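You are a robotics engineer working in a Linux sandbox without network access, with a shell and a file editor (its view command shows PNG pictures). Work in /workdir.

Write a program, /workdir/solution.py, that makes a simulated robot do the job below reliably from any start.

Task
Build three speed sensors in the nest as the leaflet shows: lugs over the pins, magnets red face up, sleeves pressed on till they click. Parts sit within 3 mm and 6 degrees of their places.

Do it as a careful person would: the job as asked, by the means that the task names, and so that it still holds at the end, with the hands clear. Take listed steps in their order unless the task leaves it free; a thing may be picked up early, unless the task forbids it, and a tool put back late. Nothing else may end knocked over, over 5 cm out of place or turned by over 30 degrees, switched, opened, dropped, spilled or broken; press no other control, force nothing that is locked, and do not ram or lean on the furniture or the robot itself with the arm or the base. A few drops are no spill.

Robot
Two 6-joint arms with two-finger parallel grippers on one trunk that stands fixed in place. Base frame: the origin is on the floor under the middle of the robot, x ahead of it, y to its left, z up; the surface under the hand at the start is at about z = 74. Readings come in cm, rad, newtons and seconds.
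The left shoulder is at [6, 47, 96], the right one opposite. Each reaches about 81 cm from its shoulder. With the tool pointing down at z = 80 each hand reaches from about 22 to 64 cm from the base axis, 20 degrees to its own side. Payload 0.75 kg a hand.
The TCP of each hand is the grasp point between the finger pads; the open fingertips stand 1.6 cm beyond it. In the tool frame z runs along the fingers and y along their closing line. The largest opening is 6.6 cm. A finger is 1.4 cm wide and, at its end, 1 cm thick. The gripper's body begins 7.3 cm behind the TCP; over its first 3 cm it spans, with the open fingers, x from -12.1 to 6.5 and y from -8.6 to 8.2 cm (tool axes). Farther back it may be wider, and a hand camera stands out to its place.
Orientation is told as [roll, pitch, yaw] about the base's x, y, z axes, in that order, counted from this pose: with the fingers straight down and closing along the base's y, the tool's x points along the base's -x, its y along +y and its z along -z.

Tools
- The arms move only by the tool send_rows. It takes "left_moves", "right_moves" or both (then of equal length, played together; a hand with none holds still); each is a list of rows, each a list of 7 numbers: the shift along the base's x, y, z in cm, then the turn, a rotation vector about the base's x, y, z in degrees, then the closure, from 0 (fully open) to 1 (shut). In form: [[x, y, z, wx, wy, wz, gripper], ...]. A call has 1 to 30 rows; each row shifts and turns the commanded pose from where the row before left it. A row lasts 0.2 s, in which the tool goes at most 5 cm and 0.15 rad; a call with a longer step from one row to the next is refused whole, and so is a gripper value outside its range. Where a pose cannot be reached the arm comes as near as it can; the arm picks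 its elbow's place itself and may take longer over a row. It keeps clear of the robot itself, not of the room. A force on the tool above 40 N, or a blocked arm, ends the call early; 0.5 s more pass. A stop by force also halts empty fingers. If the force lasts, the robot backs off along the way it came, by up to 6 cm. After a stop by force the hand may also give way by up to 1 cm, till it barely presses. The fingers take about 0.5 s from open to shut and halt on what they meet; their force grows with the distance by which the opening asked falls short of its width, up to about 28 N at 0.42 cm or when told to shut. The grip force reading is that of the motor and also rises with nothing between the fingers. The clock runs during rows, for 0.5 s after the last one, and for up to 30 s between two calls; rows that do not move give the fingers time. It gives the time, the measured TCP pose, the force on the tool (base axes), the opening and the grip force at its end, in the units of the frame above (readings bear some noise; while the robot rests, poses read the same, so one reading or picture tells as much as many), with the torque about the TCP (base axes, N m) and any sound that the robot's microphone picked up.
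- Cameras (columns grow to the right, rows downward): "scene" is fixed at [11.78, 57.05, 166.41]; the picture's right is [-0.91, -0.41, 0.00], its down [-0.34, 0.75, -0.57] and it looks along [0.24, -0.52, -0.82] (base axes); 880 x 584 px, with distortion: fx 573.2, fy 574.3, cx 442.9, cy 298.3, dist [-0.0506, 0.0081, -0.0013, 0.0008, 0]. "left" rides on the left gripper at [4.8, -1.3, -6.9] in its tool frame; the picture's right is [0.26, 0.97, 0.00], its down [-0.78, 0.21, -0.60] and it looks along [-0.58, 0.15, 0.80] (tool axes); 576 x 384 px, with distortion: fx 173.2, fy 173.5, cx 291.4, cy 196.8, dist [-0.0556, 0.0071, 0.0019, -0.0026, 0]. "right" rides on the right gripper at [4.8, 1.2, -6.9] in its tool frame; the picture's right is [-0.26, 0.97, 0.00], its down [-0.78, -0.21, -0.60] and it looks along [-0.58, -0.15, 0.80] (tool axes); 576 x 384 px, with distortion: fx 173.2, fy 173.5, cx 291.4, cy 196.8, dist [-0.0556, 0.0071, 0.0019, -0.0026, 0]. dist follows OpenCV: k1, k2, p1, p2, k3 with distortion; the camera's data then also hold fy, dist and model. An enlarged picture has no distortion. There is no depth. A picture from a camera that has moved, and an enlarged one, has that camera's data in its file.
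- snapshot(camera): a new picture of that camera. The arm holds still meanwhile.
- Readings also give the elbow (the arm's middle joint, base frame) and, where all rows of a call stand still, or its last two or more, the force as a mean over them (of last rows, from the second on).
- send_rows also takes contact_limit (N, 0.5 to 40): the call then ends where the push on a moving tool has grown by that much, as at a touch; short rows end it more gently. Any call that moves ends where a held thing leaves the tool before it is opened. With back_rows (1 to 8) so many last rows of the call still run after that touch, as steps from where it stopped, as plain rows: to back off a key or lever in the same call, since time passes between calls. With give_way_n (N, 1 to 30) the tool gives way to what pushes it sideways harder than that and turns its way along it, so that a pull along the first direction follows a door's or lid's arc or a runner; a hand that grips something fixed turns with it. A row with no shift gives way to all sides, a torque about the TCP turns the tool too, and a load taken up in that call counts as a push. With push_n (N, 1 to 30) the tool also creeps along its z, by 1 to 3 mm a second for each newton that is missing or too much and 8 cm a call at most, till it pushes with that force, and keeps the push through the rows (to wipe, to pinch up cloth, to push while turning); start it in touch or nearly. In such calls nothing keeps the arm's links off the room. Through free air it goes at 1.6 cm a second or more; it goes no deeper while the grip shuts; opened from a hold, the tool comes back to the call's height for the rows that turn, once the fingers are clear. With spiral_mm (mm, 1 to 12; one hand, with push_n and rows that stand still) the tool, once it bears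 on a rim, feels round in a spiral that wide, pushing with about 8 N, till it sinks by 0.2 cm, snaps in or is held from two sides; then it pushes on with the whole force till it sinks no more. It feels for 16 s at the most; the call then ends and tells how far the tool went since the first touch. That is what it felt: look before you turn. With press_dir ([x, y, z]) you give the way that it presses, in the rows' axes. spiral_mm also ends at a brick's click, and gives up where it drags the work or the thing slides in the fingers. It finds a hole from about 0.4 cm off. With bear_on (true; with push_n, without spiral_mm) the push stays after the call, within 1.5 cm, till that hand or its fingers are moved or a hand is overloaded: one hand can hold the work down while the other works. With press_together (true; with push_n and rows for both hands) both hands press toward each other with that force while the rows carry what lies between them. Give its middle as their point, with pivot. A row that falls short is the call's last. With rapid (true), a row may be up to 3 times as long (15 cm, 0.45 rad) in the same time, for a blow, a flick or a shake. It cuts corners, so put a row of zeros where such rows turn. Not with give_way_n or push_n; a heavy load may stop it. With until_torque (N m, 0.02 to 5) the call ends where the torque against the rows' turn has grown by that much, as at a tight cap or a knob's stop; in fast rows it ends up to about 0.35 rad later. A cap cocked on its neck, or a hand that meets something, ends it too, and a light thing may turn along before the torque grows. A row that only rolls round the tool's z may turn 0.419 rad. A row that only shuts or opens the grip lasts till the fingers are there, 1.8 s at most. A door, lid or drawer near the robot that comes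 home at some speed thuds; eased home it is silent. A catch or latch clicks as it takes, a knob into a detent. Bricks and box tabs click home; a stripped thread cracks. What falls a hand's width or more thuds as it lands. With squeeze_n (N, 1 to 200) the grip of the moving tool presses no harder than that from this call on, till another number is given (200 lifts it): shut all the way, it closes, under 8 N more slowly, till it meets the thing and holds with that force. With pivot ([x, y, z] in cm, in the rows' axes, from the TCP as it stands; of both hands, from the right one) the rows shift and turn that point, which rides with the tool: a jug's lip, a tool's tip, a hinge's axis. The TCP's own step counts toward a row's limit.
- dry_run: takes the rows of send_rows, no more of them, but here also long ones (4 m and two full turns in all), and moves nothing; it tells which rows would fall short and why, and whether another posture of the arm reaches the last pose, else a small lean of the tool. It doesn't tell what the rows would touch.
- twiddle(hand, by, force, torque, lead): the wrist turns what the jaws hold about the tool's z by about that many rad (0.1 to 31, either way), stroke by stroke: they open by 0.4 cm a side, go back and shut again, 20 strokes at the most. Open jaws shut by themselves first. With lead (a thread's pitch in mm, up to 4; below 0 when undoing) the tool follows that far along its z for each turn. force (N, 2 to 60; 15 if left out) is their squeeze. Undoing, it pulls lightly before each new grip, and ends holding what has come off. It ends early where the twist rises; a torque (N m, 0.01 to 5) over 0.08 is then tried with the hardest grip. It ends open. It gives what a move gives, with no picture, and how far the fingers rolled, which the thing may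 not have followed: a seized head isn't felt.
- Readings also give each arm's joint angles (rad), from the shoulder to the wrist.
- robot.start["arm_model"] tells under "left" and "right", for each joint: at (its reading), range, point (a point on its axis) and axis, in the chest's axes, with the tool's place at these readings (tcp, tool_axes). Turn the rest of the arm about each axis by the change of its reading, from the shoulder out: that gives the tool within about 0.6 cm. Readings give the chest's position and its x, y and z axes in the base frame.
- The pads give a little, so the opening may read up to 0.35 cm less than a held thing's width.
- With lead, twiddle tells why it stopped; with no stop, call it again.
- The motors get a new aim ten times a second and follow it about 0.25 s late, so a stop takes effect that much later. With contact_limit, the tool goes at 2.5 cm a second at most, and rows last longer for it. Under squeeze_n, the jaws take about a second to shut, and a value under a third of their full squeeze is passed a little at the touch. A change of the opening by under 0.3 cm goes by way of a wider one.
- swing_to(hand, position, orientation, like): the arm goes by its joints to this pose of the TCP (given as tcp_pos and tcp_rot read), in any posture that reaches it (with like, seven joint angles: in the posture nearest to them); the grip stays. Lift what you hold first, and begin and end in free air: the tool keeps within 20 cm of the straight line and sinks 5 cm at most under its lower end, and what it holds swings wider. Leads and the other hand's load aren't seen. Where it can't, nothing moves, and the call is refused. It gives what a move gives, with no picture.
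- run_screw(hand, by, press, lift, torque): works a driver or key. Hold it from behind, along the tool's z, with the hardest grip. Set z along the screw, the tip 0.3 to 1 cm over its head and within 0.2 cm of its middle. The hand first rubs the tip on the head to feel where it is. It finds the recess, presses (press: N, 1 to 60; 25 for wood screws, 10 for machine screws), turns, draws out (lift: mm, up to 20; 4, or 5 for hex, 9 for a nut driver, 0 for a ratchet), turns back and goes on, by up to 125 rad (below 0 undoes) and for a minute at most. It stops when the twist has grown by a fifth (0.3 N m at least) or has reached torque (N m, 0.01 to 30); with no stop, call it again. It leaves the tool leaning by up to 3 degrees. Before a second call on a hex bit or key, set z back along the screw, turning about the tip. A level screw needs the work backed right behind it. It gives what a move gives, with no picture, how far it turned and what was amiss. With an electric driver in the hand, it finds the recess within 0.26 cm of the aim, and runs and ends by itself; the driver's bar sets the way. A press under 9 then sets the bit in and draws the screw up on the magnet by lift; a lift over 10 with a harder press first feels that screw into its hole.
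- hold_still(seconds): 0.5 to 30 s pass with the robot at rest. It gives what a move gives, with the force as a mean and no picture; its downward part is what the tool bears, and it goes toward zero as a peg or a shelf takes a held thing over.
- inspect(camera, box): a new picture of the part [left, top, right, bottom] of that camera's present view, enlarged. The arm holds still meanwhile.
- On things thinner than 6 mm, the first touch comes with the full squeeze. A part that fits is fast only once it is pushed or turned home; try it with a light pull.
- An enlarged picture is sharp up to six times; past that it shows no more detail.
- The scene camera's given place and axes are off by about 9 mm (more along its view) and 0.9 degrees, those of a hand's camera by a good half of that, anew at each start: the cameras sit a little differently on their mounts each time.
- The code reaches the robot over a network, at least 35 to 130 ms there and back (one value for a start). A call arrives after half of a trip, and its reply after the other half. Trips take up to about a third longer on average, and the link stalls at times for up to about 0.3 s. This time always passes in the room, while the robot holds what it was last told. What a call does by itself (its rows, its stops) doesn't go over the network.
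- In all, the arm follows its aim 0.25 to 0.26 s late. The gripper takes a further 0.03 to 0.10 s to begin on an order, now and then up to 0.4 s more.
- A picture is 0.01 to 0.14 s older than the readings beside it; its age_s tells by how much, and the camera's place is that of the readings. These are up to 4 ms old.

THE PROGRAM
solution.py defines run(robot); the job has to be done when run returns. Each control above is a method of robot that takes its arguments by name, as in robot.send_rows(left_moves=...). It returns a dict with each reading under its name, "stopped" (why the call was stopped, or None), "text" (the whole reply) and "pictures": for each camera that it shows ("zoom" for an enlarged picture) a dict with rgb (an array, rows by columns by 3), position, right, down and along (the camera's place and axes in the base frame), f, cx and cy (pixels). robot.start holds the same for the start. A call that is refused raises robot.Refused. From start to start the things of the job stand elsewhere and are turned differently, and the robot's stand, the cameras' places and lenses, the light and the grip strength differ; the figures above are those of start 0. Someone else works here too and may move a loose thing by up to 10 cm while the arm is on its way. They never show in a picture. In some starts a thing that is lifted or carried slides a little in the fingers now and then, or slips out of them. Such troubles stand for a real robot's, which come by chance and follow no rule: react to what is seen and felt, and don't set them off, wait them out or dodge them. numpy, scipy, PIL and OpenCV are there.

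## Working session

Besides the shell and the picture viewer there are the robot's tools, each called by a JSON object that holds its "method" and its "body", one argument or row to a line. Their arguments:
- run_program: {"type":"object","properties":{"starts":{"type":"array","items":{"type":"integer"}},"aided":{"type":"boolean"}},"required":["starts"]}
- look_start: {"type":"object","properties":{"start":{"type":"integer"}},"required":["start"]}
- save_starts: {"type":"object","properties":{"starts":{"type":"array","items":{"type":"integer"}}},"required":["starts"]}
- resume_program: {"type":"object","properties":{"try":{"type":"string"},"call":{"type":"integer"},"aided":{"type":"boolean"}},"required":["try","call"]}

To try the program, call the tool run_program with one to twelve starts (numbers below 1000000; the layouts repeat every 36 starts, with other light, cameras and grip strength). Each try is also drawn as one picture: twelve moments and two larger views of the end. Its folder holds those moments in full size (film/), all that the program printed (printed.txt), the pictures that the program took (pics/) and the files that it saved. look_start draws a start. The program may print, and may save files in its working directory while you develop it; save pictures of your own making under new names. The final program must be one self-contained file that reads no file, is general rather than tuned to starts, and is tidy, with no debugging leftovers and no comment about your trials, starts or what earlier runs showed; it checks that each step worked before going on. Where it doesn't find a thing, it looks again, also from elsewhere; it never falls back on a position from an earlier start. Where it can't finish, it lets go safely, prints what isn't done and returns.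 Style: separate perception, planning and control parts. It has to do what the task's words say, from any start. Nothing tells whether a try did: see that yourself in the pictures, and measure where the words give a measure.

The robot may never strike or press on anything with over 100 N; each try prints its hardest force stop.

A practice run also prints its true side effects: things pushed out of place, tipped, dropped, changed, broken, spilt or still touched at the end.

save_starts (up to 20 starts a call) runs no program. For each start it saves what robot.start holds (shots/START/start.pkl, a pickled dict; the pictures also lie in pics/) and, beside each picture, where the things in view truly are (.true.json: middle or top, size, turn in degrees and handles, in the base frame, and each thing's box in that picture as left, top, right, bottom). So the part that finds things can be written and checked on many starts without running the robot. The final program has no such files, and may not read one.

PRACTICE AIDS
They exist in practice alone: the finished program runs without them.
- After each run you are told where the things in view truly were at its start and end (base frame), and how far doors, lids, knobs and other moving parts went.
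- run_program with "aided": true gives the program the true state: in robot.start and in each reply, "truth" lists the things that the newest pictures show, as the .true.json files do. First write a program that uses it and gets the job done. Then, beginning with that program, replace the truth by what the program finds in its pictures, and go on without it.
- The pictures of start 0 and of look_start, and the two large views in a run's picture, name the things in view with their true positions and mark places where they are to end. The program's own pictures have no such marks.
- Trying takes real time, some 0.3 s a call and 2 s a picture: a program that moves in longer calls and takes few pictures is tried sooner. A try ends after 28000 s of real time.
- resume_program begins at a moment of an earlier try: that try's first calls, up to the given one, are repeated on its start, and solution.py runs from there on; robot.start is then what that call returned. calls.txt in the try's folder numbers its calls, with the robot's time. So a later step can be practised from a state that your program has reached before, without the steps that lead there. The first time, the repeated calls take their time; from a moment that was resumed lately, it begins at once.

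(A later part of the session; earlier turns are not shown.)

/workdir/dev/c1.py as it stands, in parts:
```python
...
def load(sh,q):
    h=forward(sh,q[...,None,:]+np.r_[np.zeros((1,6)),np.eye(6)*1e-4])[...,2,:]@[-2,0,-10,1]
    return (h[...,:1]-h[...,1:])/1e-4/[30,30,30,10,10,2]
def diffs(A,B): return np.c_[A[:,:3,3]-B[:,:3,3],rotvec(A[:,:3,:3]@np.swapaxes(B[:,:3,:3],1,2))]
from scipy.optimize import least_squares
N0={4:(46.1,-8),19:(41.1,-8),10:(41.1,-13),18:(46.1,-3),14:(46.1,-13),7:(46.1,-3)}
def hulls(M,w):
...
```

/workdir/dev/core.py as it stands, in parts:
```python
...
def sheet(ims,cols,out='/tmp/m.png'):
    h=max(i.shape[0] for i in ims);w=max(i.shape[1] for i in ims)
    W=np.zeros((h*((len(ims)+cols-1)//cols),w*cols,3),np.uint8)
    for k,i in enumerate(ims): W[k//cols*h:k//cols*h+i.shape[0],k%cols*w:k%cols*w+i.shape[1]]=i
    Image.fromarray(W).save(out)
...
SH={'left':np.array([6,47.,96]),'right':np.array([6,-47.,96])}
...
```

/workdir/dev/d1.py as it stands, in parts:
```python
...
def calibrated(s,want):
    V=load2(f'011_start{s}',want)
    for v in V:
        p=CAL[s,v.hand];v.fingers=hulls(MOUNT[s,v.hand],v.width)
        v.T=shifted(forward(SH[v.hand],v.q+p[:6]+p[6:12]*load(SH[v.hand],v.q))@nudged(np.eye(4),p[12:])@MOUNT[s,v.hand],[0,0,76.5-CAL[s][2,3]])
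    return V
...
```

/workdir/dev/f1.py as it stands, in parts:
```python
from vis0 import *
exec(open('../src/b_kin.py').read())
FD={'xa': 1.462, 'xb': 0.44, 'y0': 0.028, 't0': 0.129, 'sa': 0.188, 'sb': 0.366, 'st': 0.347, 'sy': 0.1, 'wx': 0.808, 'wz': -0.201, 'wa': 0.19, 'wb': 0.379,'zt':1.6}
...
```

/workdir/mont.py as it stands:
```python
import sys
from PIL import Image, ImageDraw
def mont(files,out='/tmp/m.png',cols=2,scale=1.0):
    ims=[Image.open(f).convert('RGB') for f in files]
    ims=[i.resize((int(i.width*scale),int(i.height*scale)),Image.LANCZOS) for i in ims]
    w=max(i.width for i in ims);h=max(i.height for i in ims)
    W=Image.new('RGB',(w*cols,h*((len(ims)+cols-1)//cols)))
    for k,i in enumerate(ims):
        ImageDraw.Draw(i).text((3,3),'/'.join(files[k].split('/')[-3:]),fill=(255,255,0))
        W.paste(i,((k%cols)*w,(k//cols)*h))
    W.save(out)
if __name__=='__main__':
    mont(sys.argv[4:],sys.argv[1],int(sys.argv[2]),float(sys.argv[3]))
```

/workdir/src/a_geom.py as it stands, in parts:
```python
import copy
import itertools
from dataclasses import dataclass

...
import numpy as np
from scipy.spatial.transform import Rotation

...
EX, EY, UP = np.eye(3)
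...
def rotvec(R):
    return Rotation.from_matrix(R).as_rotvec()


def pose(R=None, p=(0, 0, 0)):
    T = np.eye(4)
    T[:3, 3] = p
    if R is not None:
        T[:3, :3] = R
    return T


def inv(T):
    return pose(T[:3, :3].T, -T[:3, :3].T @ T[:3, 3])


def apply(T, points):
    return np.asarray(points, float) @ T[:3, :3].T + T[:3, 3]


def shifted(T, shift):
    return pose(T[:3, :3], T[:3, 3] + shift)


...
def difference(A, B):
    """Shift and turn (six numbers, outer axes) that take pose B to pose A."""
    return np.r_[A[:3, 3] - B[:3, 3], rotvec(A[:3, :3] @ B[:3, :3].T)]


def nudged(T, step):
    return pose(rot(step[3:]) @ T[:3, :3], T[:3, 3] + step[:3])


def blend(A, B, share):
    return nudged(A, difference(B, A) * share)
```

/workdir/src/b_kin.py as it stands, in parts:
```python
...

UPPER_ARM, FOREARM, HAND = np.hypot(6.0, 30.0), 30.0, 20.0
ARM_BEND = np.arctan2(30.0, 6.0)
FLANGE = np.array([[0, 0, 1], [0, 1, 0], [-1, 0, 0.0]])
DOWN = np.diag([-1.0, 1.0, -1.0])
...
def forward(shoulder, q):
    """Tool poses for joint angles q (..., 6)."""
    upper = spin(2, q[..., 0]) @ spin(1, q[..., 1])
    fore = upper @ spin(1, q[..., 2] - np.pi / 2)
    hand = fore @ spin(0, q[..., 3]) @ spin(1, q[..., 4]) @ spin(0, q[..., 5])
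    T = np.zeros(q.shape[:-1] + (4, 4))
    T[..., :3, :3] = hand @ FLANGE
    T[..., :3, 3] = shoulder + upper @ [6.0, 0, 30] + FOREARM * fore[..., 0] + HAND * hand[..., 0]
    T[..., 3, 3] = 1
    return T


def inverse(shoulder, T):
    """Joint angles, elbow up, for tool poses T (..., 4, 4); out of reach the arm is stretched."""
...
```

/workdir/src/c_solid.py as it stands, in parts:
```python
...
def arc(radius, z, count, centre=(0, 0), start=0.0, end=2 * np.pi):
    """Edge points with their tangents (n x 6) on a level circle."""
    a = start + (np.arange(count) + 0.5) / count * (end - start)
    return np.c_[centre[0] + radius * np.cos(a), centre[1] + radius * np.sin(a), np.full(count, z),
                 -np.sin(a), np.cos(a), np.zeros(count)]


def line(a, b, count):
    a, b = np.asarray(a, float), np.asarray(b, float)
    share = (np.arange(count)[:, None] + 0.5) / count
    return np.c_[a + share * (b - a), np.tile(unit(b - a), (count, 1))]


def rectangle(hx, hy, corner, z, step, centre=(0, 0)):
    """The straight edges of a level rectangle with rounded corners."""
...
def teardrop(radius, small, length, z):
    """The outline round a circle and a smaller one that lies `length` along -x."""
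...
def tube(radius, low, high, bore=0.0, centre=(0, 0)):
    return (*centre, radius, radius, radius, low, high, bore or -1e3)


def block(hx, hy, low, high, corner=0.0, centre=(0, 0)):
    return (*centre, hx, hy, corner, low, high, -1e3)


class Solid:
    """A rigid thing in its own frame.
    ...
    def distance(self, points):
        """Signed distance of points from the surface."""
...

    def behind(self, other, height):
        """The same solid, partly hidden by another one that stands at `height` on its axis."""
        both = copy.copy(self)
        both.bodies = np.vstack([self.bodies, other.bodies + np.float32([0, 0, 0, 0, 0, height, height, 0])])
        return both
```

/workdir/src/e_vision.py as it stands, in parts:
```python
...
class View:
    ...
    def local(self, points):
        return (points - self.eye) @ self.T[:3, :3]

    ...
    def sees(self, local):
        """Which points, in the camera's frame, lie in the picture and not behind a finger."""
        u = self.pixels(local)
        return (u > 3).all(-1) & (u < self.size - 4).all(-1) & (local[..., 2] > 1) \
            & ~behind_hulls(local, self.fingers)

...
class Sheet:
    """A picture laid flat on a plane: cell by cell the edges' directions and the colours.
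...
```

View /tmp/m.png

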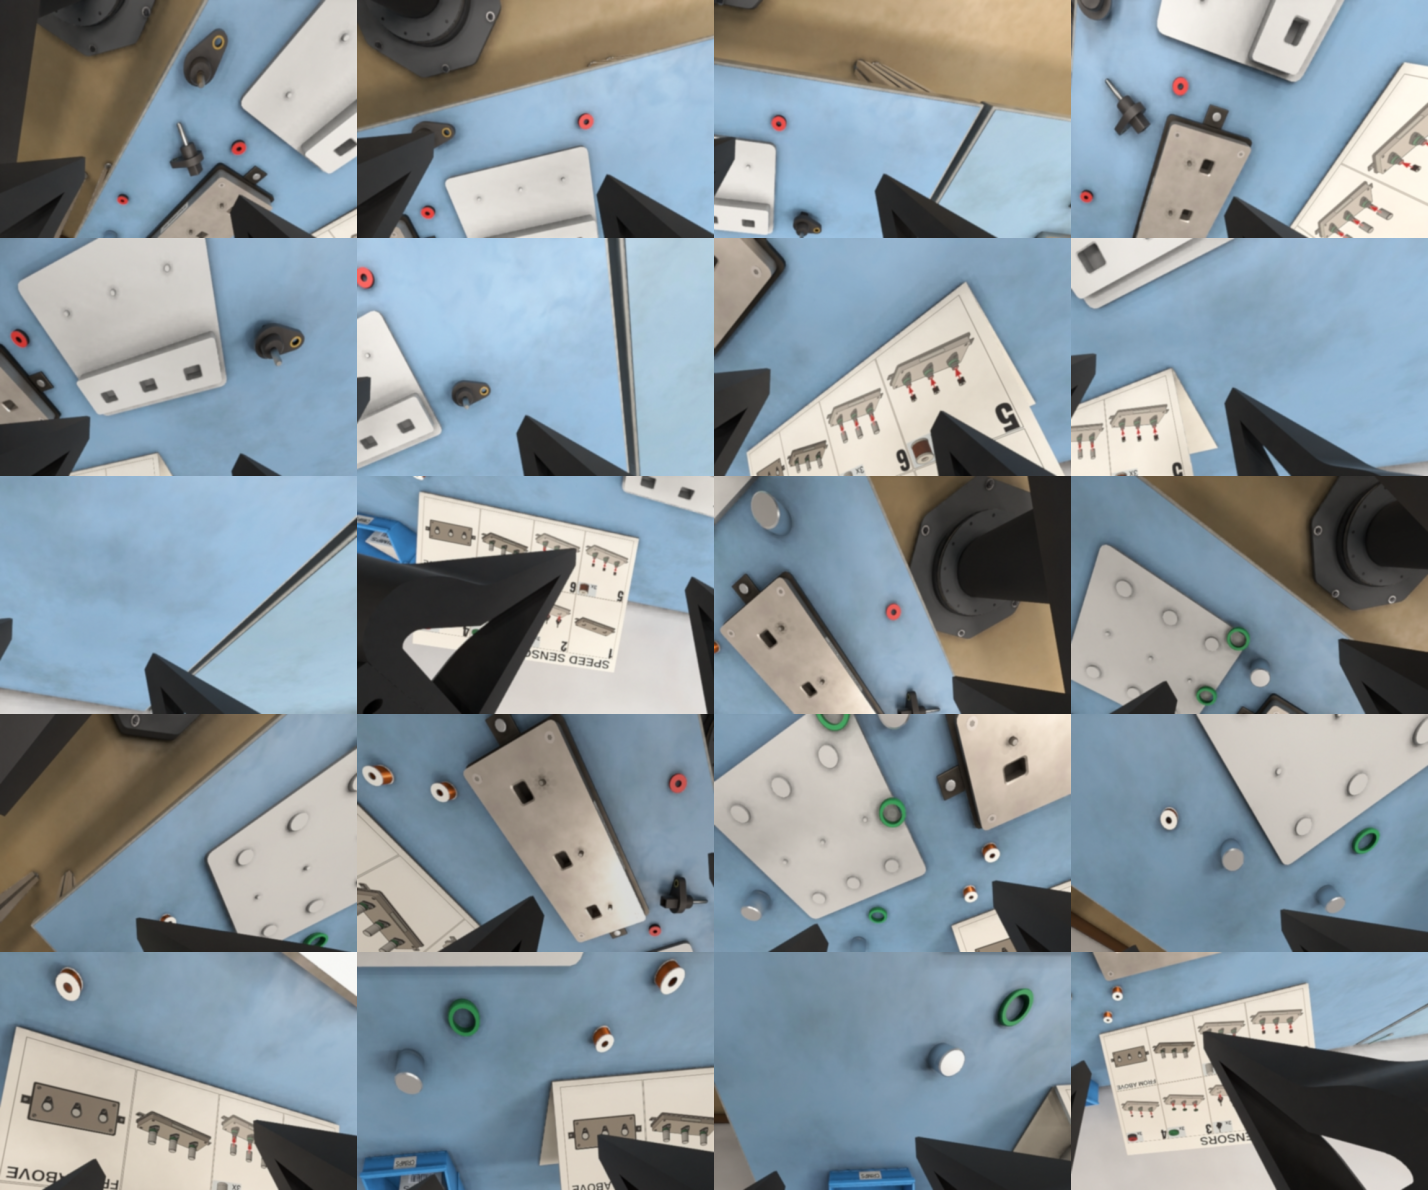

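```bash
cd /workdir/dev; export OMP_NUM_THREADS=1; python3 - <<'E'
import json,glob,pickle,numpy as np
np.set_printoptions(precision=2,suppress=True,linewidth=170)
for s in range(20):
    o={}
    for f in glob.glob(f'/workdir/shots/{s}/pics/*.true.json'):
        T=json.load(open(f));T=T if isinstance(T,list) else T['things']
        for t in T:
            if not any(k in t['name'] for k in('sensor','ring','copper')): o[t['name']]=(t['centre'],t['size'],t['yaw'],t['tilt'])
    st=pickle.load(open(f'/workdir/shots/{s}/start.pkl','rb'));p=st['pictures']['scene']
    print(s,np.array(p['position']),np.array(p['along']),{k:(v if k=='leaflet' else (v[0][:2],v[2])) for k,v in o.items()})
E
python3 ../mont.py /tmp/m.png 3 0.6 ../shots/{1,3,7,9,13,16}/pics/*scene.png
```

```text
0 [ 11.78  57.05 166.41] [ 0.24 -0.52 -0.82] {'coil kit board': ([39.5, -25.5], -90.0)}
1 [  2.91 -90.99 127.69] [ 0.34  0.8  -0.49] {'head kit board': ([39.5, 19.5], -90.0)}
2 [ 15.78 -83.74 139.89] [ 0.31  0.74 -0.6 ] {'coil kit board': ([44.5, -30.5], -90.0)}
3 [  -6.84 -103.23  219.55] [ 0.26  0.56 -0.78] {'head kit board': ([44.5, 24.5], -90.0)}
4 [ 17.75 -85.38 137.74] [ 0.21  0.72 -0.66] {'coil kit board': ([44.5, -35.5], -90.0)}
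5 [ 12.57 -14.47 178.73] [ 0.28  0.16 -0.94] {'coil kit board': ([39.5, -25.5], -90.0)}
6 [ 18.2   12.81 181.91] [ 0.25 -0.05 -0.97] {'coil kit board': ([44.5, -25.5], -90.0)}
7 [ 42.37  74.9  141.88] [ 0.05 -0.71 -0.7 ] {'head kit board': ([44.5, 24.5], -90.0)}
8 [  0.01 -97.43 107.17] [ 0.53  0.81 -0.24] {'head kit board': ([44.5, 14.5], -90.0)}
9 [ 13.84 -73.45 150.46] [ 0.27  0.59 -0.76] {'head kit board': ([51.9, 26.2], -91.0)}
10 [  5.09 -91.32 110.65] [ 0.37  0.86 -0.35] {'head kit board': ([40.4, 11.9], -103.0)}
11 [ 17.16  76.96 142.43] [ 0.27 -0.72 -0.64] {'coil kit board': ([39.3, -27.4], -89.0)}
12 [  14.14 -102.15  169.89] [ 0.21  0.7  -0.68] {'head kit board': ([44.5, 24.5], -90.0)}
13 [  9.87  71.   140.5 ] [ 0.47 -0.67 -0.57] {'coil kit board': ([52.7, -29.3], -93.0)}
14 [ 37.92  51.76 158.35] [ 0.17 -0.58 -0.8 ] {'coil kit board': ([44.9, -39.3], -91.0)}
15 [ 19.03 -89.41 124.89] [ 0.25  0.83 -0.49] {'coil kit board': ([49.5, -35.5], -90.0)}
16 [ 19.59  61.78 142.57] [ 0.37 -0.69 -0.63] {'coil kit board': ([44.5, -35.5], -90.0)}
17 [ 18.37  80.64 134.97] [ 0.26 -0.74 -0.62] {'coil kit board': ([46.3, -20.4], -88.0)}
18 [ 40.05  79.67 116.36] [ 0.1  -0.91 -0.39] {'head kit board': ([43.0, 24.0], -95.0)}
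19 [ 28.47  59.64 146.65] [ 0.1  -0.67 -0.74] {'coil kit board': ([39.8, -35.1], -93.0)}
```

View /tmp/m.png

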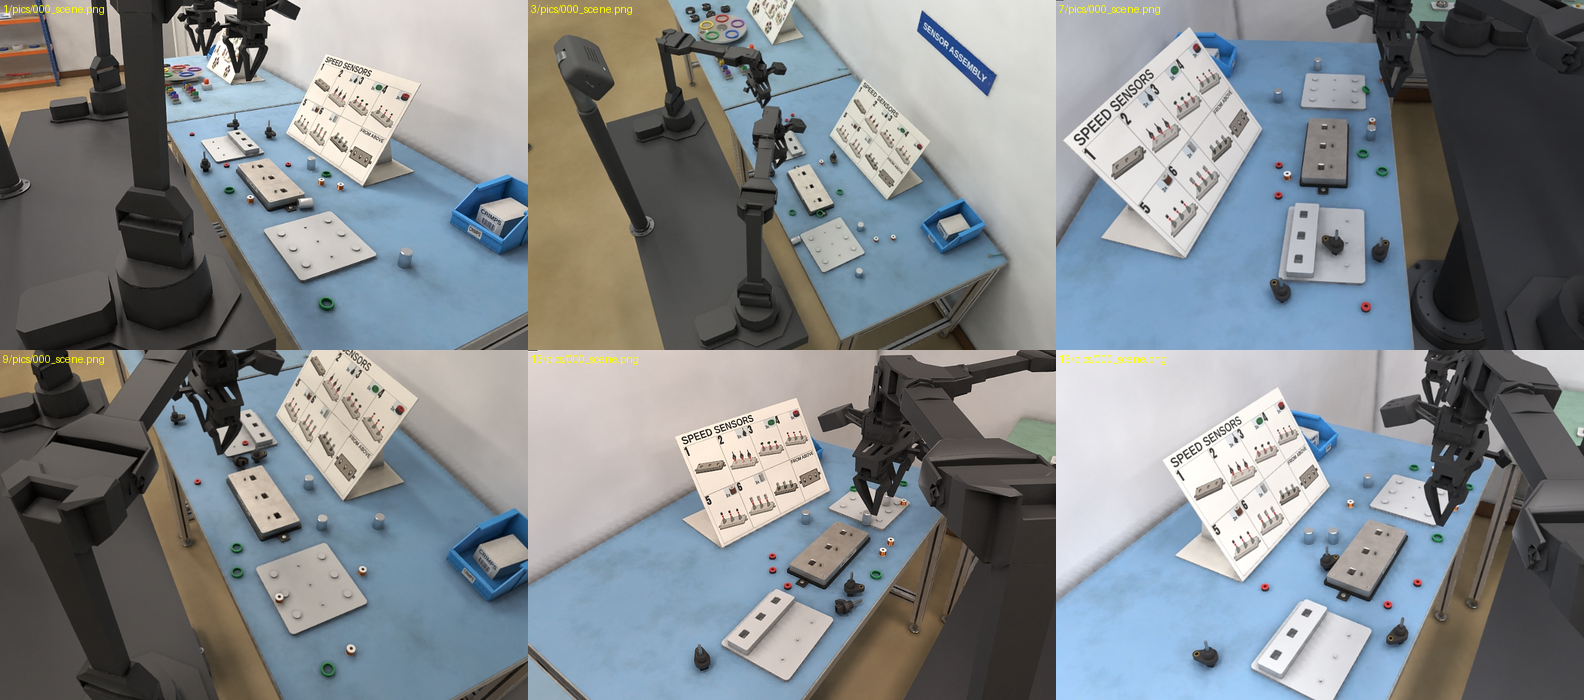

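```bash
cd /workdir/dev; export OMP_NUM_THREADS=1; python3 - <<'E'
import pickle,json
for s in (4,19,10,18,14,7):
    log=pickle.load(open(f'/workdir/runs/011_start{s}/log.pkl','rb'));o={}
    for k,c,d in log:
        T=d.get('truth') or []
        T=T if isinstance(T,list) else T['things']
        for t in T:
            if not any(k in t['name'] for k in('sensor','ring','copper')): o[t['name']]={a:b for a,b in t.items() if a not in('box','name')}
    print(s,o)
E
cat > v1.py <<'E'
from d1 import *
V=calibrated(18,lambda t:t in('survey','leaflet'))
sheet([V[i].image.clip(0,255).astype(np.uint8) for i in (4,6,7,9,14,19)],3)
E
python3 v1.py
```

```text
4 {'coil kit board': {'centre': [44.5, -35.5, 74.6], 'size': [18.0, 18.0, 1.2], 'yaw': -90.0, 'tilt': 0, 'foot_top_z': [74.0, 75.2]}, 'head kit board': {'centre': [44.5, 19.5, 75.2], 'size': [18.0, 16.0, 2.5], 'yaw': -90.0, 'tilt': 0, 'foot_top_z': [74.0, 76.5]}, 'leaflet': {'centre': [72.7, -5.2, 87.3], 'size': [42.0, 19.3, 26.5], 'yaw': -87.0, 'tilt': 0, 'foot_top_z': [74.0, 100.5]}, 'small parts bin': {'centre': [86.0, -48.0, 78.2], 'size': [13.8, 18.0, 8.5], 'yaw': -88.0, 'tilt': 0, 'foot_top_z': [74.0, 82.5]}}
19 {'coil kit board': {'centre': [39.8, -35.1, 74.6], 'size': [18.0, 18.0, 1.2], 'yaw': -93.0, 'tilt': 0, 'foot_top_z': [74.0, 75.2]}, 'head kit board': {'centre': [37.8, 19.2, 75.2], 'size': [18.0, 16.0, 2.5], 'yaw': -89.0, 'tilt': 0, 'foot_top_z': [74.0, 76.5]}, 'leaflet': {'centre': [74.1, -3.9, 87.3], 'size': [42.0, 19.3, 26.5], 'yaw': -94.0, 'tilt': 0, 'foot_top_z': [74.0, 100.5]}, 'small parts bin': {'centre': [81.0, -48.0, 78.2], 'size': [13.8, 18.0, 8.5], 'yaw': -88.0, 'tilt': 0, 'foot_top_z': [74.0, 82.5]}, 'packet of crimps': {'centre': [82.0, -48.0, 76.6], 'size': [7.0, 9.5, 4.5], 'yaw': -95.0, 'tilt':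 0, 'foot_top_z': [74.4, 78.9]}}
10 {'head kit board': {'centre': [40.4, 11.9, 75.2], 'size': [18.0, 16.0, 2.5], 'yaw': -103.0, 'tilt': 0, 'foot_top_z': [74.0, 76.5]}, 'coil kit board': {'centre': [39.5, -40.5, 74.6], 'size': [18.0, 18.0, 1.2], 'yaw': -90.0, 'tilt': 0, 'foot_top_z': [74.0, 75.2]}, 'leaflet': {'centre': [70.4, -6.1, 87.3], 'size': [42.0, 19.3, 26.5], 'yaw': -85.0, 'tilt': 0, 'foot_top_z': [74.0, 100.5]}, 'small parts bin': {'centre': [81.0, -53.0, 78.2], 'size': [13.8, 18.0, 8.5], 'yaw': -88.0, 'tilt': 0, 'foot_top_z': [74.0, 82.5]}}
18 {'head kit board': {'centre': [43.0, 24.0, 75.2], 'size': [18.0, 16.0, 2.5], 'yaw': -95.0, 'tilt': 0, 'foot_top_z': [74.0, 76.5]}, 'coil kit board': {'centre': [44.5, -30.5, 74.6], 'size': [18.0, 18.0, 1.2], 'yaw': -90.0, 'tilt': 0, 'foot_top_z': [74.0, 75.2]}, 'leaflet': {'centre': [76.4, 7.1, 87.3], 'size': [42.0, 19.3, 26.5], 'yaw': -102.0, 'tilt': 0, 'foot_top_z': [74.0, 100.5]}}
14 {'coil kit board': {'centre': [44.9, -39.3, 74.6], 'size': [18.0, 18.0, 1.2], 'yaw': -91.0, 'tilt': 0, 'foot_top_z': [74.0, 75.2]}, 'head kit board': {'centre': [44.5, 14.5, 75.2], 'size': [18.0, 16.0, 2.5], 'yaw': -90.0, 'tilt': 0, 'foot_top_z': [74.0, 76.5]}, 'leaflet': {'centre': [78.7, -10.1, 87.3], 'size': [42.0, 19.3, 26.5], 'yaw': -99.0, 'tilt': 0, 'foot_top_z': [74.0, 100.5]}}
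7 {'head kit board': {'centre': [44.5, 24.5, 75.2], 'size': [18.0, 16.0, 2.5], 'yaw': -90.0, 'tilt': 0, 'foot_top_z': [74.0, 76.5]}, 'coil kit board': {'centre': [44.5, -30.5, 74.6], 'size': [18.0, 18.0, 1.2], 'yaw': -90.0, 'tilt': 0, 'foot_top_z': [74.0, 75.2]}, 'leaflet': {'centre': [76.2, 7.4, 87.3], 'size': [42.0, 19.3, 26.5], 'yaw': -102.0, 'tilt': 0, 'foot_top_z': [74.0, 100.5]}, 'small parts bin': {'centre': [86.0, -43.0, 78.2], 'size': [13.8, 18.0, 8.5], 'yaw': -88.0, 'tilt': 0, 'foot_top_z': [74.0, 82.5]}}
```

View /tmp/m.png

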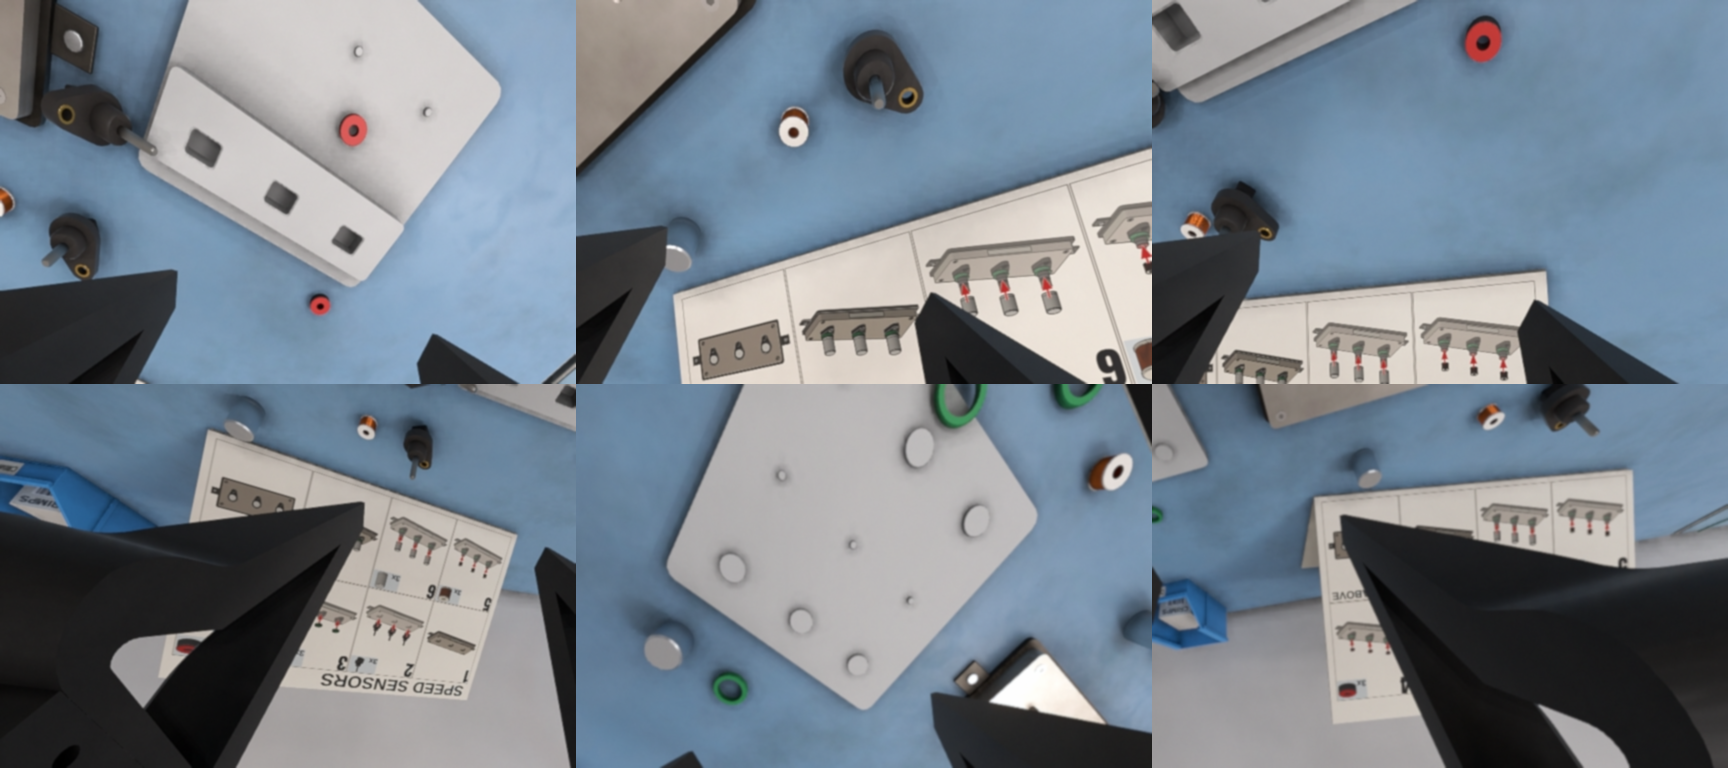

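```bash
cd /workdir/dev; export OMP_NUM_THREADS=1; cat > v2.py <<'E'
from d1 import *
ims=[]
for s,c,z in((4,(44.5,19.5),74.8),(4,(44.5,19.5),76.5),(4,(44.5,-35.5),75.2),(7,(44.5,24.5),74.8),(7,(44.5,24.5),76.5),(18,(44.5,-30.5),75.2)):
    V=calibrated(s,lambda t:t in('survey',))
    S=[Sheet(v,pose(None,[*c,z]),(11,11),.04*1) for v in sorted(V,key=lambda v:-v.sees(v.local(np.array([[c[0]+a,c[1]+b,z] for a in(-8,-4,0,4,8) for b in(-8,-4,0,4,8)]))).sum())[:1]]
    im=(S[0].rgb*S[0].valid[...,None]).clip(0,255).astype(np.uint8).copy()
    for k in range(-10,11):
        u=int(275+k*25);cv2.line(im,(u,0),(u,8 if k%5 else 16),(255,0,0));cv2.line(im,(0,u),(8 if k%5 else 16,u),(255,0,0))
    ims.append(im)
sheet(ims,3)
E
python3 v2.py
```

```text
(no output)
```

View /tmp/m.png

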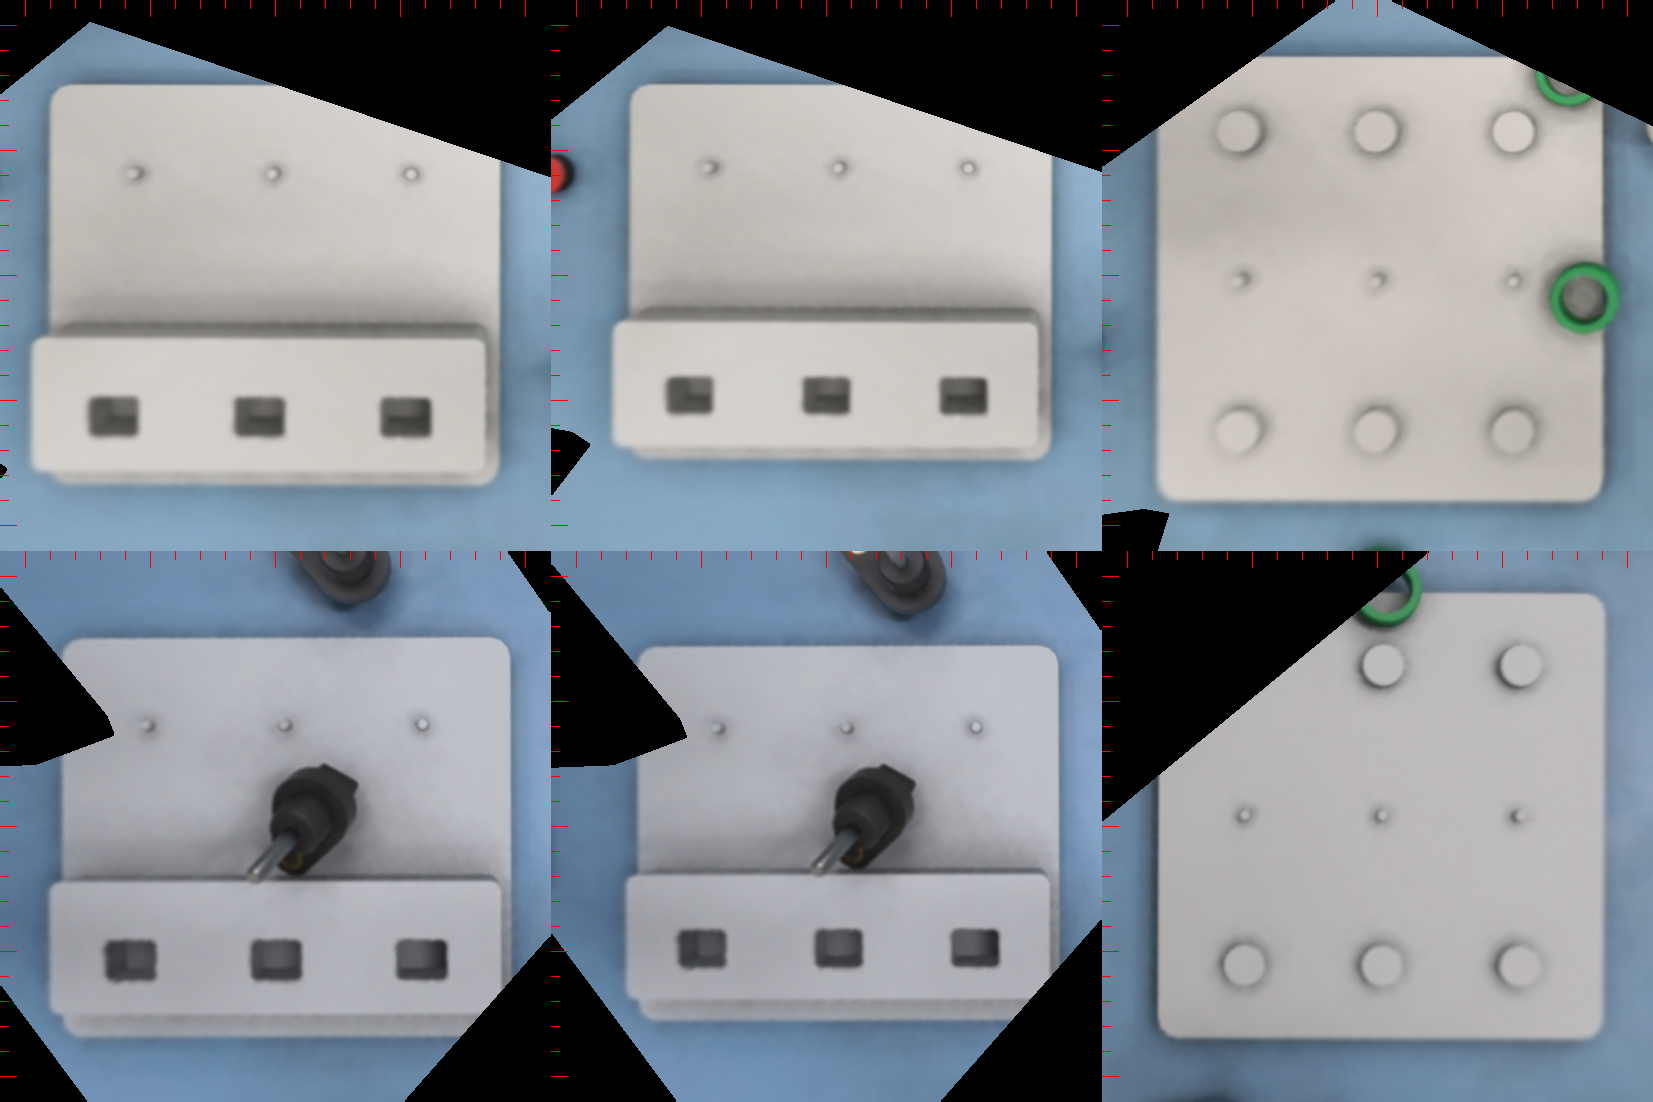

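```bash
cd /workdir; python3 - <<'E'
import re
s=open('src/c_solid.py').read()
s=s.replace('''    def behind(self, other, height):
        """The same solid, partly hidden by another one that stands at `height` on its axis."""
        both = copy.copy(self)
        both.bodies = np.vstack([self.bodies, other.bodies + np.float32([0, 0, 0, 0, 0, height, height, 0])])
        return both
''','''    def behind(self, other, height):
        """The same solid, partly hidden by another one that stands at `height` on its axis."""
        both = copy.copy(self)
        both.bodies = np.vstack([self.bodies, other.bodies + np.float32([0, 0, 0, 0, 0, height, height, 0])])
        return both

    @functools.cached_property
    def surface(self):
        """Points all over a small solid, or all over the top of a large one."""
        step, grids = 0.12, []
        for cx, cy, hx, hy, _, low, high, _ in self.bodies:
            spans = [(cx - hx, cx + hx), (cy - hy, cy + hy), (low if self.radius < 6 else high, high)]
            axes = [np.linspace(a, b, int(np.ceil((b - a) / step)) + 1) for a, b in spans]
            grids.append(np.stack(np.meshgrid(*axes), -1).reshape(-1, 3))
        points = np.vstack(grids)
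        return points[np.abs(self.distance(points) + step / 2) < step * 0.7]

    def resting(self, R, place, floor):
        """The pose with axes R whose middle is over `place` and whose lowest point is at `floor`."""
        T = pose(R, np.r_[place[:2], 0] - R @ self.middle)
        return shifted(T, (floor - apply(T, self.creases[:, :3])[:, 2].min()) * UP)
''')
open('src/c_solid.py','w').write(s)
s=open('src/a_geom.py').read()
s=s.replace("import copy\nimport itertools","import copy\nimport functools\nimport itertools").replace("from scipy.spatial","from scipy.optimize import least_squares\nfrom scipy.spatial")
s=s.replace('''def pose(R=None, p=(0, 0, 0)):
    T = np.eye(4)
    T[:3, 3] = p
    if R is not None:
        T[:3, :3] = R
    return T
''','''def pose(R=None, p=(0, 0, 0)):
    """One pose, or an array of poses from arrays of axes and places."""
    R, p = np.eye(3) if R is None else np.asarray(R), np.asarray(p, float)
    T = np.zeros(np.broadcast_shapes(R.shape[:-2], p.shape[:-1]) + (4, 4))
    T[..., :3, :3], T[..., :3, 3], T[..., 3, 3] = R, p, 1
    return T
''').replace('''    return np.asarray(points, float) @ T[:3, :3].T + T[:3, 3]
''','''    origin = T[..., :3, 3]
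    return np.asarray(points, float) @ np.swapaxes(T[..., :3, :3], -1, -2) \\
        + (origin if T.ndim == 2 else origin[..., None, :])
''').replace("return pose(T[:3, :3], T[:3, 3] + shift)","return pose(T[..., :3, :3], T[..., :3, 3] + shift)").replace("return np.r_[A[:3, 3] - B[:3, 3], rotvec(A[:3, :3] @ B[:3, :3].T)]","""turn = rotvec(A[..., :3, :3] @ np.swapaxes(B[..., :3, :3], -1, -2))
    return np.concatenate([A[..., :3, 3] - B[..., :3, 3], turn], -1)""")
s=s.replace('''def blend(A, B, share):
    return nudged(A, difference(B, A) * share)
''','''def grid(*axes):
    """Every combination of the values, as one flat array for each axis."""
    return [a.ravel() for a in np.meshgrid(*axes, indexing="ij")]
''')
open('src/a_geom.py','w').write(s)
s=open('src/b_kin.py').read()
s=s.replace('''    T = np.zeros(q.shape[:-1] + (4, 4))
    T[..., :3, :3] = hand @ FLANGE
    T[..., :3, 3] = shoulder + upper @ [6.0, 0, 30] + FOREARM * fore[..., 0] + HAND * hand[..., 0]
    T[..., 3, 3] = 1
    return T
''','''    return pose(hand @ FLANGE, shoulder + upper @ [6.0, 0, 30] + FOREARM * fore[..., 0] + HAND * hand[..., 0])
''').replace("UPPER_ARM, FOREARM, HAND =",'SHOULDERS = {"left": np.array([6.0, 47, 96]), "right": np.array([6.0, -47, 96])}\nUPPER_ARM, FOREARM, HAND =')
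s+='''

def joint_loads(shoulder, q):
    """The pull of the hand's weight on each joint, in units of a usual load."""
    heights = forward(shoulder, q[..., None, :] + 1e-4 * np.eye(7, 6, -1))[..., 2, :] @ [-2, 0, -10, 1]
    return (heights[..., :1] - heights[..., 1:]) / 1e-4 / [30, 30, 30, 10, 10, 2]


class Calibration:
    """What lies between an arm's joint readings and the true place of its tool.

    The values, in units of their usual size: joint offsets, joint sag under load, a small shift
    and turn at the flange, and the height of the stand.
    """
    USUAL = np.r_[0.02, 0.01, 0.01, 0.05, 0.05, 0.05, 1e-5, 0.003, 0.003, 0.004, 0.004, 0.002,
                  [0.15] * 3, [0.005] * 3, 0.15]

    def __init__(self, shoulder, values=0.0):
        self.offsets, self.sag, flange, lift = np.split(values * self.USUAL, [6, 12, 18])
        self.shoulder, self.flange = shoulder + lift * UP, nudged(np.eye(4), flange)

    def errors(self, q):
        return self.offsets + self.sag * joint_loads(self.shoulder, q)

    def tool(self, q):
        return forward(self.shoulder, q + self.errors(q)) @ self.flange

    def joints(self, T):
        """The joint readings at which the tool truly is at T."""
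        q = inverse(self.shoulder, T @ inv(self.flange))
        return q - self.errors(q - self.offsets)
'''
open('src/b_kin.py','w').write(s)
E
cat > src/d_models.py <<'E'


# ======================================================================================
# MODELS: the parts, the fixtures and the hand
# ======================================================================================

TABLE = 74.0
NEST_TOP = TABLE + 2.5
POCKETS = (-7.5, 0.0, 7.5)      # along the nest's y
FULL_OPENING = 6.6


def head_solid():
    """Origin under the flange, pole along z, lug along -x."""
    lug = (-2.345, 0)
    creases = [teardrop(1.495, 0.79, 2.345, z) for z in (0, 0.9)]
    creases += [arc(r, z, 14, lug) for r in (0.328, 0.475) for z in (0, 0.9)]
    creases += [arc(0.941, 0.9, 24), arc(0.941, 2.16, 24), arc(0.297, 2.31, 10), arc(0.197, 5.0, 8)]
    creases += [rectangle(0.646, 0.845, 0.15, z, 0.25) for z in (-1.5, 0)]
    creases += [line([x, y, -1.5], [x, y, 0], 8) for x in (-0.606, 0.606) for y in (-0.805, 0.805)]
    bodies = [tube(1.495 - 0.705 * k, 0, 0.9, centre=(-2.345 * k, 0)) for k in np.linspace(0, 1, 5)]
    bodies += [tube(0.941, 0, 2.16), tube(0.79, 0, 2.31), tube(0.297, 0, 4.9), block(0.646, 0.845, -1.5, 0, 0.15)]
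    walls = [(1.495, 0, 0.9, 0), (0.79, 0, 0.9, -2.345), (0.941, 0.9, 2.16, 0), (0.297, 2.31, 4.8, 0)]
    marks = {"dark": [arc(1.25, 0, 8), arc(1.25, 0.9, 8), arc(1.495, 0.45, 6, (0, 0), -1.8, 1.8),
                      arc(0.941, 1.6, 8), arc(0.6, 2.31, 4), rectangle(0.646, 0.845, 0.3, -0.8, 1)],
             "brass": [arc(0.4, z, 6, lug) for z in (0, 0.9)]}
    return Solid(creases, bodies, walls, marks)


def ring_solid():
    creases = [arc(r, z, 40) for r in (0.985, 1.278) for z in (0, 0.8)] + [arc(1.356, z, 48) for z in (0.1, 0.7)]
    return Solid(creases, [tube(1.356, 0.1, 0.7, 0.985), tube(1.278, 0, 0.8, 0.985)], [(1.356, 0.1, 0.7, 0)],
                 {"green": [arc(1.12, z, 12) for z in (0, 0.8)]})


def magnet_solid():
    creases = [arc(0.333, z, 20) for z in (0, 0.8)] + [arc(0.85, z, 40) for z in (0.05, 0.75)]
    return Solid(creases, [tube(0.85, 0.05, 0.75, 0.333), tube(0.8, 0, 0.8, 0.333)], [(0.85, 0.05, 0.75, 0)],
                 {"red": [arc(0.6, 0.8, 12)], "dark": [arc(0.85, 0.35, 8), arc(0.6, 0, 12)]})


def coil_solid():
    creases = [arc(0.332, z, 20) for z in (0, 1.6)] + [arc(0.85, z, 40) for z in (0.035, 0.1, 1.5, 1.565)]
    bodies = [tube(0.85, 0.035, 0.1, 0.332), tube(0.85, 1.5, 1.565, 0.332), tube(0.81, 0, 1.6, 0.332)]
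    marks = {"copper": [arc(0.81, z, 10) for z in (0.5, 1.1)], "pale": [arc(0.6, z, 8) for z in (0, 1.6)]}
    return Solid(creases, bodies, [(0.81, 0.1, 1.5, 0)], marks)


def sleeve_solid():
    """Origin in the open end."""
    creases = [arc(1.232, z, 48) for z in (0, 0.54, 3.41)] + [arc(1.103, 3.56, 48), arc(0.99, 0, 40)]
    return Solid(creases, [tube(1.232, 0, 3.41, 0.99), tube(1.103, 3.36, 3.56)], [(1.232, 0, 3.41, 0)])


def nest_solid():
    """Origin in the mouth of the middle pocket; the pins lie along -x."""
    middle, tabs = (-0.8, 0), [(-0.8, -13.2), (-0.8, 13.2)]
    creases = [rectangle(5.0, 11.25, 0.6, 0, 0.45, middle), rectangle(5.48, 11.7, 0.8, -1.55, 0.9, middle)]
    for y in POCKETS:
        creases += [rectangle(0.84, 1.04, 0.3, 0, 0.2, (0, y)), rectangle(0.69, 0.89, 0.2, -0.18, 0.25, (0, y)),
                    arc(0.2, 0.76, 8, (-2.3, y))]
    creases += [arc(0.42, 0.07, 10, (x - 0.8, y)) for x in (-4, 4) for y in (-10.2, 10.2)]
    bodies = [block(5, 11.25, -2.5, 0, 0.6, middle), block(5.48, 11.7, -2.5, -1.55, 0.8, middle)]
    bodies += [block(1.5, 1.6, -2.5, -2.1, 0.2, tab) for tab in tabs] + [tube(0.7, -2.5, -1.7, 0, tab) for tab in tabs]
    bodies += [tube(0.2, 0, 0.76, 0, (-2.3, y)) for y in POCKETS]
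    pocket_floors = [[x, y + d, -0.1] for y in POCKETS for x in (-0.2, 0.2) for d in (-0.3, 0.3)]
    return Solid(creases, bodies, marks={"dark": [pocket_floors]}, skin=0.22)


def board_solid(depth, studs, rail=False):
    """A kit board with rows of three studs (x, radius), and maybe a rail with pockets."""
    rows = (-5.5, 0, 5.5)
    creases = [rectangle(depth / 2, 9, 0.8, 0.8, 0.7)]
    creases += [arc(r, 1.2, int(6 + 10 * r), (x, y)) for x, r in studs for y in rows]
    bodies = [block(depth / 2, 9, 0, 0.8, 0.8)] + [tube(r, 0, 1.2, 0, (x, y)) for x, r in studs for y in rows]
    if rail:
        creases += [rectangle(2.5, 8.5, 0.5, 2.5, 0.7, (5, 0))]
        creases += [rectangle(0.75, 0.95, 0.2, 2.5, 0.4, (5, y)) for y in rows]
        bodies += [block(2.5, 8.5, 0, 2.5, 0.5, (5, 0))]
    return Solid(creases, bodies, marks={"pale": [[[x, y, 0.8] for x in (-7, -2) for y in (-8, -3, 3, 8)]]}, skin=0.1)


def leaflet_solid():
    """Origin in the middle of its foot; it leans back along x."""
    top = np.array([13.4, 0, 26.5])
    creases = [line(-21 * EY + end, 21 * EY + end, 40) for end in (0 * top, top)]
    creases += [line(y * EY, y * EY + top, 24) for y in (-21, 21)]
    steps = np.linspace(0, 1, 21)[1:]
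    bodies = [block(0.34, 21, 0, k * top[2], 0, (k * top[0] - 0.34, 0)) for k in steps]
    bodies += [block(3, 21, 0, 0.5, 0, (16.4, 0))]
    marks = {"pale": [line(-20.2 * EY + k * top, 20.2 * EY + k * top, 28) for k in (0.03, 0.15, 0.35)],
             "blue": [line([x, -23, 0], [x, 23, 0], 30) for x in (-0.8, -2.5)]
             + [line([0, y, 0], [8, y, 0], 8) for y in (-24, -22, 22, 24)]}
    return Solid(creases, bodies, marks=marks, skin=1.0)


@dataclass(eq=False)
class Kind:
    """A kind of part. Heights are along its axis, or along the head's for `seat` and `mouth`."""
    name: str
    solid: Solid
    colour: str         # what gives it away from afar
    seat: float         # where its origin ends
    mouth: float        # where its origin is when it first meets what guides it
    holds: tuple        # where it can be gripped: (height, diameter, cost)
    round: bool = True
    reversible: bool = False


HEAD = Kind("head", head_solid(), "dark", 0.0, 1.5, ((1.6, 1.88, 0.0), (3.5, 0.6, 2.0)), round=False)
RING = Kind("ring", ring_solid(), "green", 0.9, 2.31, ((0.4, 2.71, 0.0),), reversible=True)
MAGNET = Kind("magnet", magnet_solid(), "red", 2.31, 5.0, ((0.4, 1.7, 0.0),))
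COIL = Kind("coil", coil_solid(), "copper", 3.11, 5.0, ((0.8, 1.64, 0.0),), reversible=True)
SLEEVE = Kind("sleeve", sleeve_solid(), "", 1.7, 4.71, ((1.7, 2.46, 0.0), (2.6, 2.46, 0.2)))
KINDS = (HEAD, RING, MAGNET, COIL, SLEEVE)      # in the leaflet's order
NEST, LEAFLET = nest_solid(), leaflet_solid()
BOARDS = (board_solid(16, [(-4.5, 0.22)], rail=True), board_solid(18, [(-6, 0.85), (0, 0.22), (6, 0.85)]))

FINGERTIP = np.array([0.32, 0, 1.56])       # midway between the tips' edges, in the tool's frame


def finger_section(opening, depth):
    """The span in x and in y of the finger on the +y side, `depth` behind its tip."""
    inner = opening / 2 + 0.099 * depth
    return (-0.18 - 0.359 * depth, 0.82 + 0.194 * depth), (inner, inner + 0.17 + 0.348 * depth)


def finger_corners(opening, depth):
    xs, ys = finger_section(opening, depth)
    return np.array([[x, y, FINGERTIP[2] - depth] for x in xs for y in ys])


def fingers_solid(opening):
    """The edges of both fingers that the hand's own camera sees."""
    tip, back = finger_corners(opening, 0), finger_corners(opening, 4)
    window = [[x, opening / 2 + 0.099 * depth, FINGERTIP[2] - depth]
              for x, depth in ((0.2, 1.8), (0.592, 3.8), (-0.524, 3.8))]
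    edges = np.vstack([line(tip[0], tip[2], 14), line(tip[2], back[2], 14), line(tip[0], back[0], 20),
                       line(tip[3], back[3], 20), line(window[0], window[1], 8), line(window[0], window[2], 8)])
    return Solid([edges, edges * [1, -1, 1, 1, -1, 1]], [tube(0.1, 0.5, 0.6)], skin=1.0)


def finger_hulls(opening, mount):
    """The fingers as convex hulls in the frame of a camera at `mount`."""
    tip, back = finger_corners(opening, 0), finger_corners(opening, 8.5)
    hulls = []
    for side in (1, -1):
        planes = ConvexHull(apply(inv(mount), np.vstack([tip, back]) * [1, side, 1])).equations
        hulls.append(np.unique(np.c_[planes[:, :3], 0.05 - planes[:, 3]].round(4), axis=0))
    return hulls


def box_points(xs, ys, z, step):
    """Points round the rim of a level rectangle."""
    x, y = grid(*(np.linspace(a, b, int(np.ceil((b - a) / step)) + 1) for a, b in (xs, ys)))
    rim = np.isin(x, xs) | np.isin(y, ys)
    return np.c_[x, y, np.full(len(x), z)][rim]


@functools.lru_cache(maxsize=64)
def hand_points(opening):
    """Points on the fingertips, on the rest of the fingers and on the hand's body."""
    def fingers(depths, step):
        one = np.vstack([box_points(*finger_section(opening, d), FINGERTIP[2] - d, step) for d in depths])
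        return np.vstack([one, one * [1, -1, 1]])

    blocks = [((-3.5, 3.5), (-8.6, 8.6), (-7.3, -10.5)), ((-1, 1), (-6, 6), (-7.3,)),
              ((3.5, 6.5), (-2.5, 2.5), (-6.0, -9.0)), ((-12.1, -5.5), (-2.5, 2.5), (-8.5, -13.5)),
              ((-4, 4), (-4, 4), (-14, -19, -24))]
    body = np.vstack([box_points(xs, ys, z, 2.9 if z > -12 else 4) for xs, ys, zs in blocks for z in zs])
    return fingers((0, 0.45, 0.9), 0.55), fingers((1.6, 2.6, 3.8, 5.2, 6.8), 1.4), body
E
sed -i 's/^from scipy.spatial.transform import Rotation/from scipy.spatial import ConvexHull\nfrom scipy.spatial.transform import Rotation/' src/a_geom.py
cd dev; cat > t1.py <<'E'
from core import *
print([len(p) for p in hand_points(3.)],[ (k.name,len(k.solid.surface)) for k in KINDS],len(NEST.surface),len(LEAFLET.surface),[len(h) for h in finger_hulls(3,np.eye(4))])
for s in range(0,20,3):
    st=pickle.load(open(f'../shots/{s}/start.pkl','rb'))
    for h in SH:
        q=inverse(SH[h],pose(Rotation.from_euler('xyz',st[h+'_tcp_rot']).as_matrix()@DOWN,st[h+'_tcp_pos']))
        print(s,h,q-st[h+'_joint angles'],st['chest position'],end=' ')
    print()
print(st['pictures']['left'].keys(),st['pictures']['left']['dist'])
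E
python3 t1.py
```

```text
[44, 88, 106] [('head', 13824), ('ring', 2808), ('magnet', 1832), ('coil', 2216), ('sleeve', 5960)] 20776 67041 [6, 6]Traceback (most recent call last):
  File "/workdir/dev/t1.py", line 7, in <module>
    print(s,h,q-st[h+'_joint angles'],st['chest position'],end=' ')
              ~^~~~~~~~~~~~~~~~~~~~~~
ValueError: operands could not be broadcast together with shapes (6,) (7,) 
```

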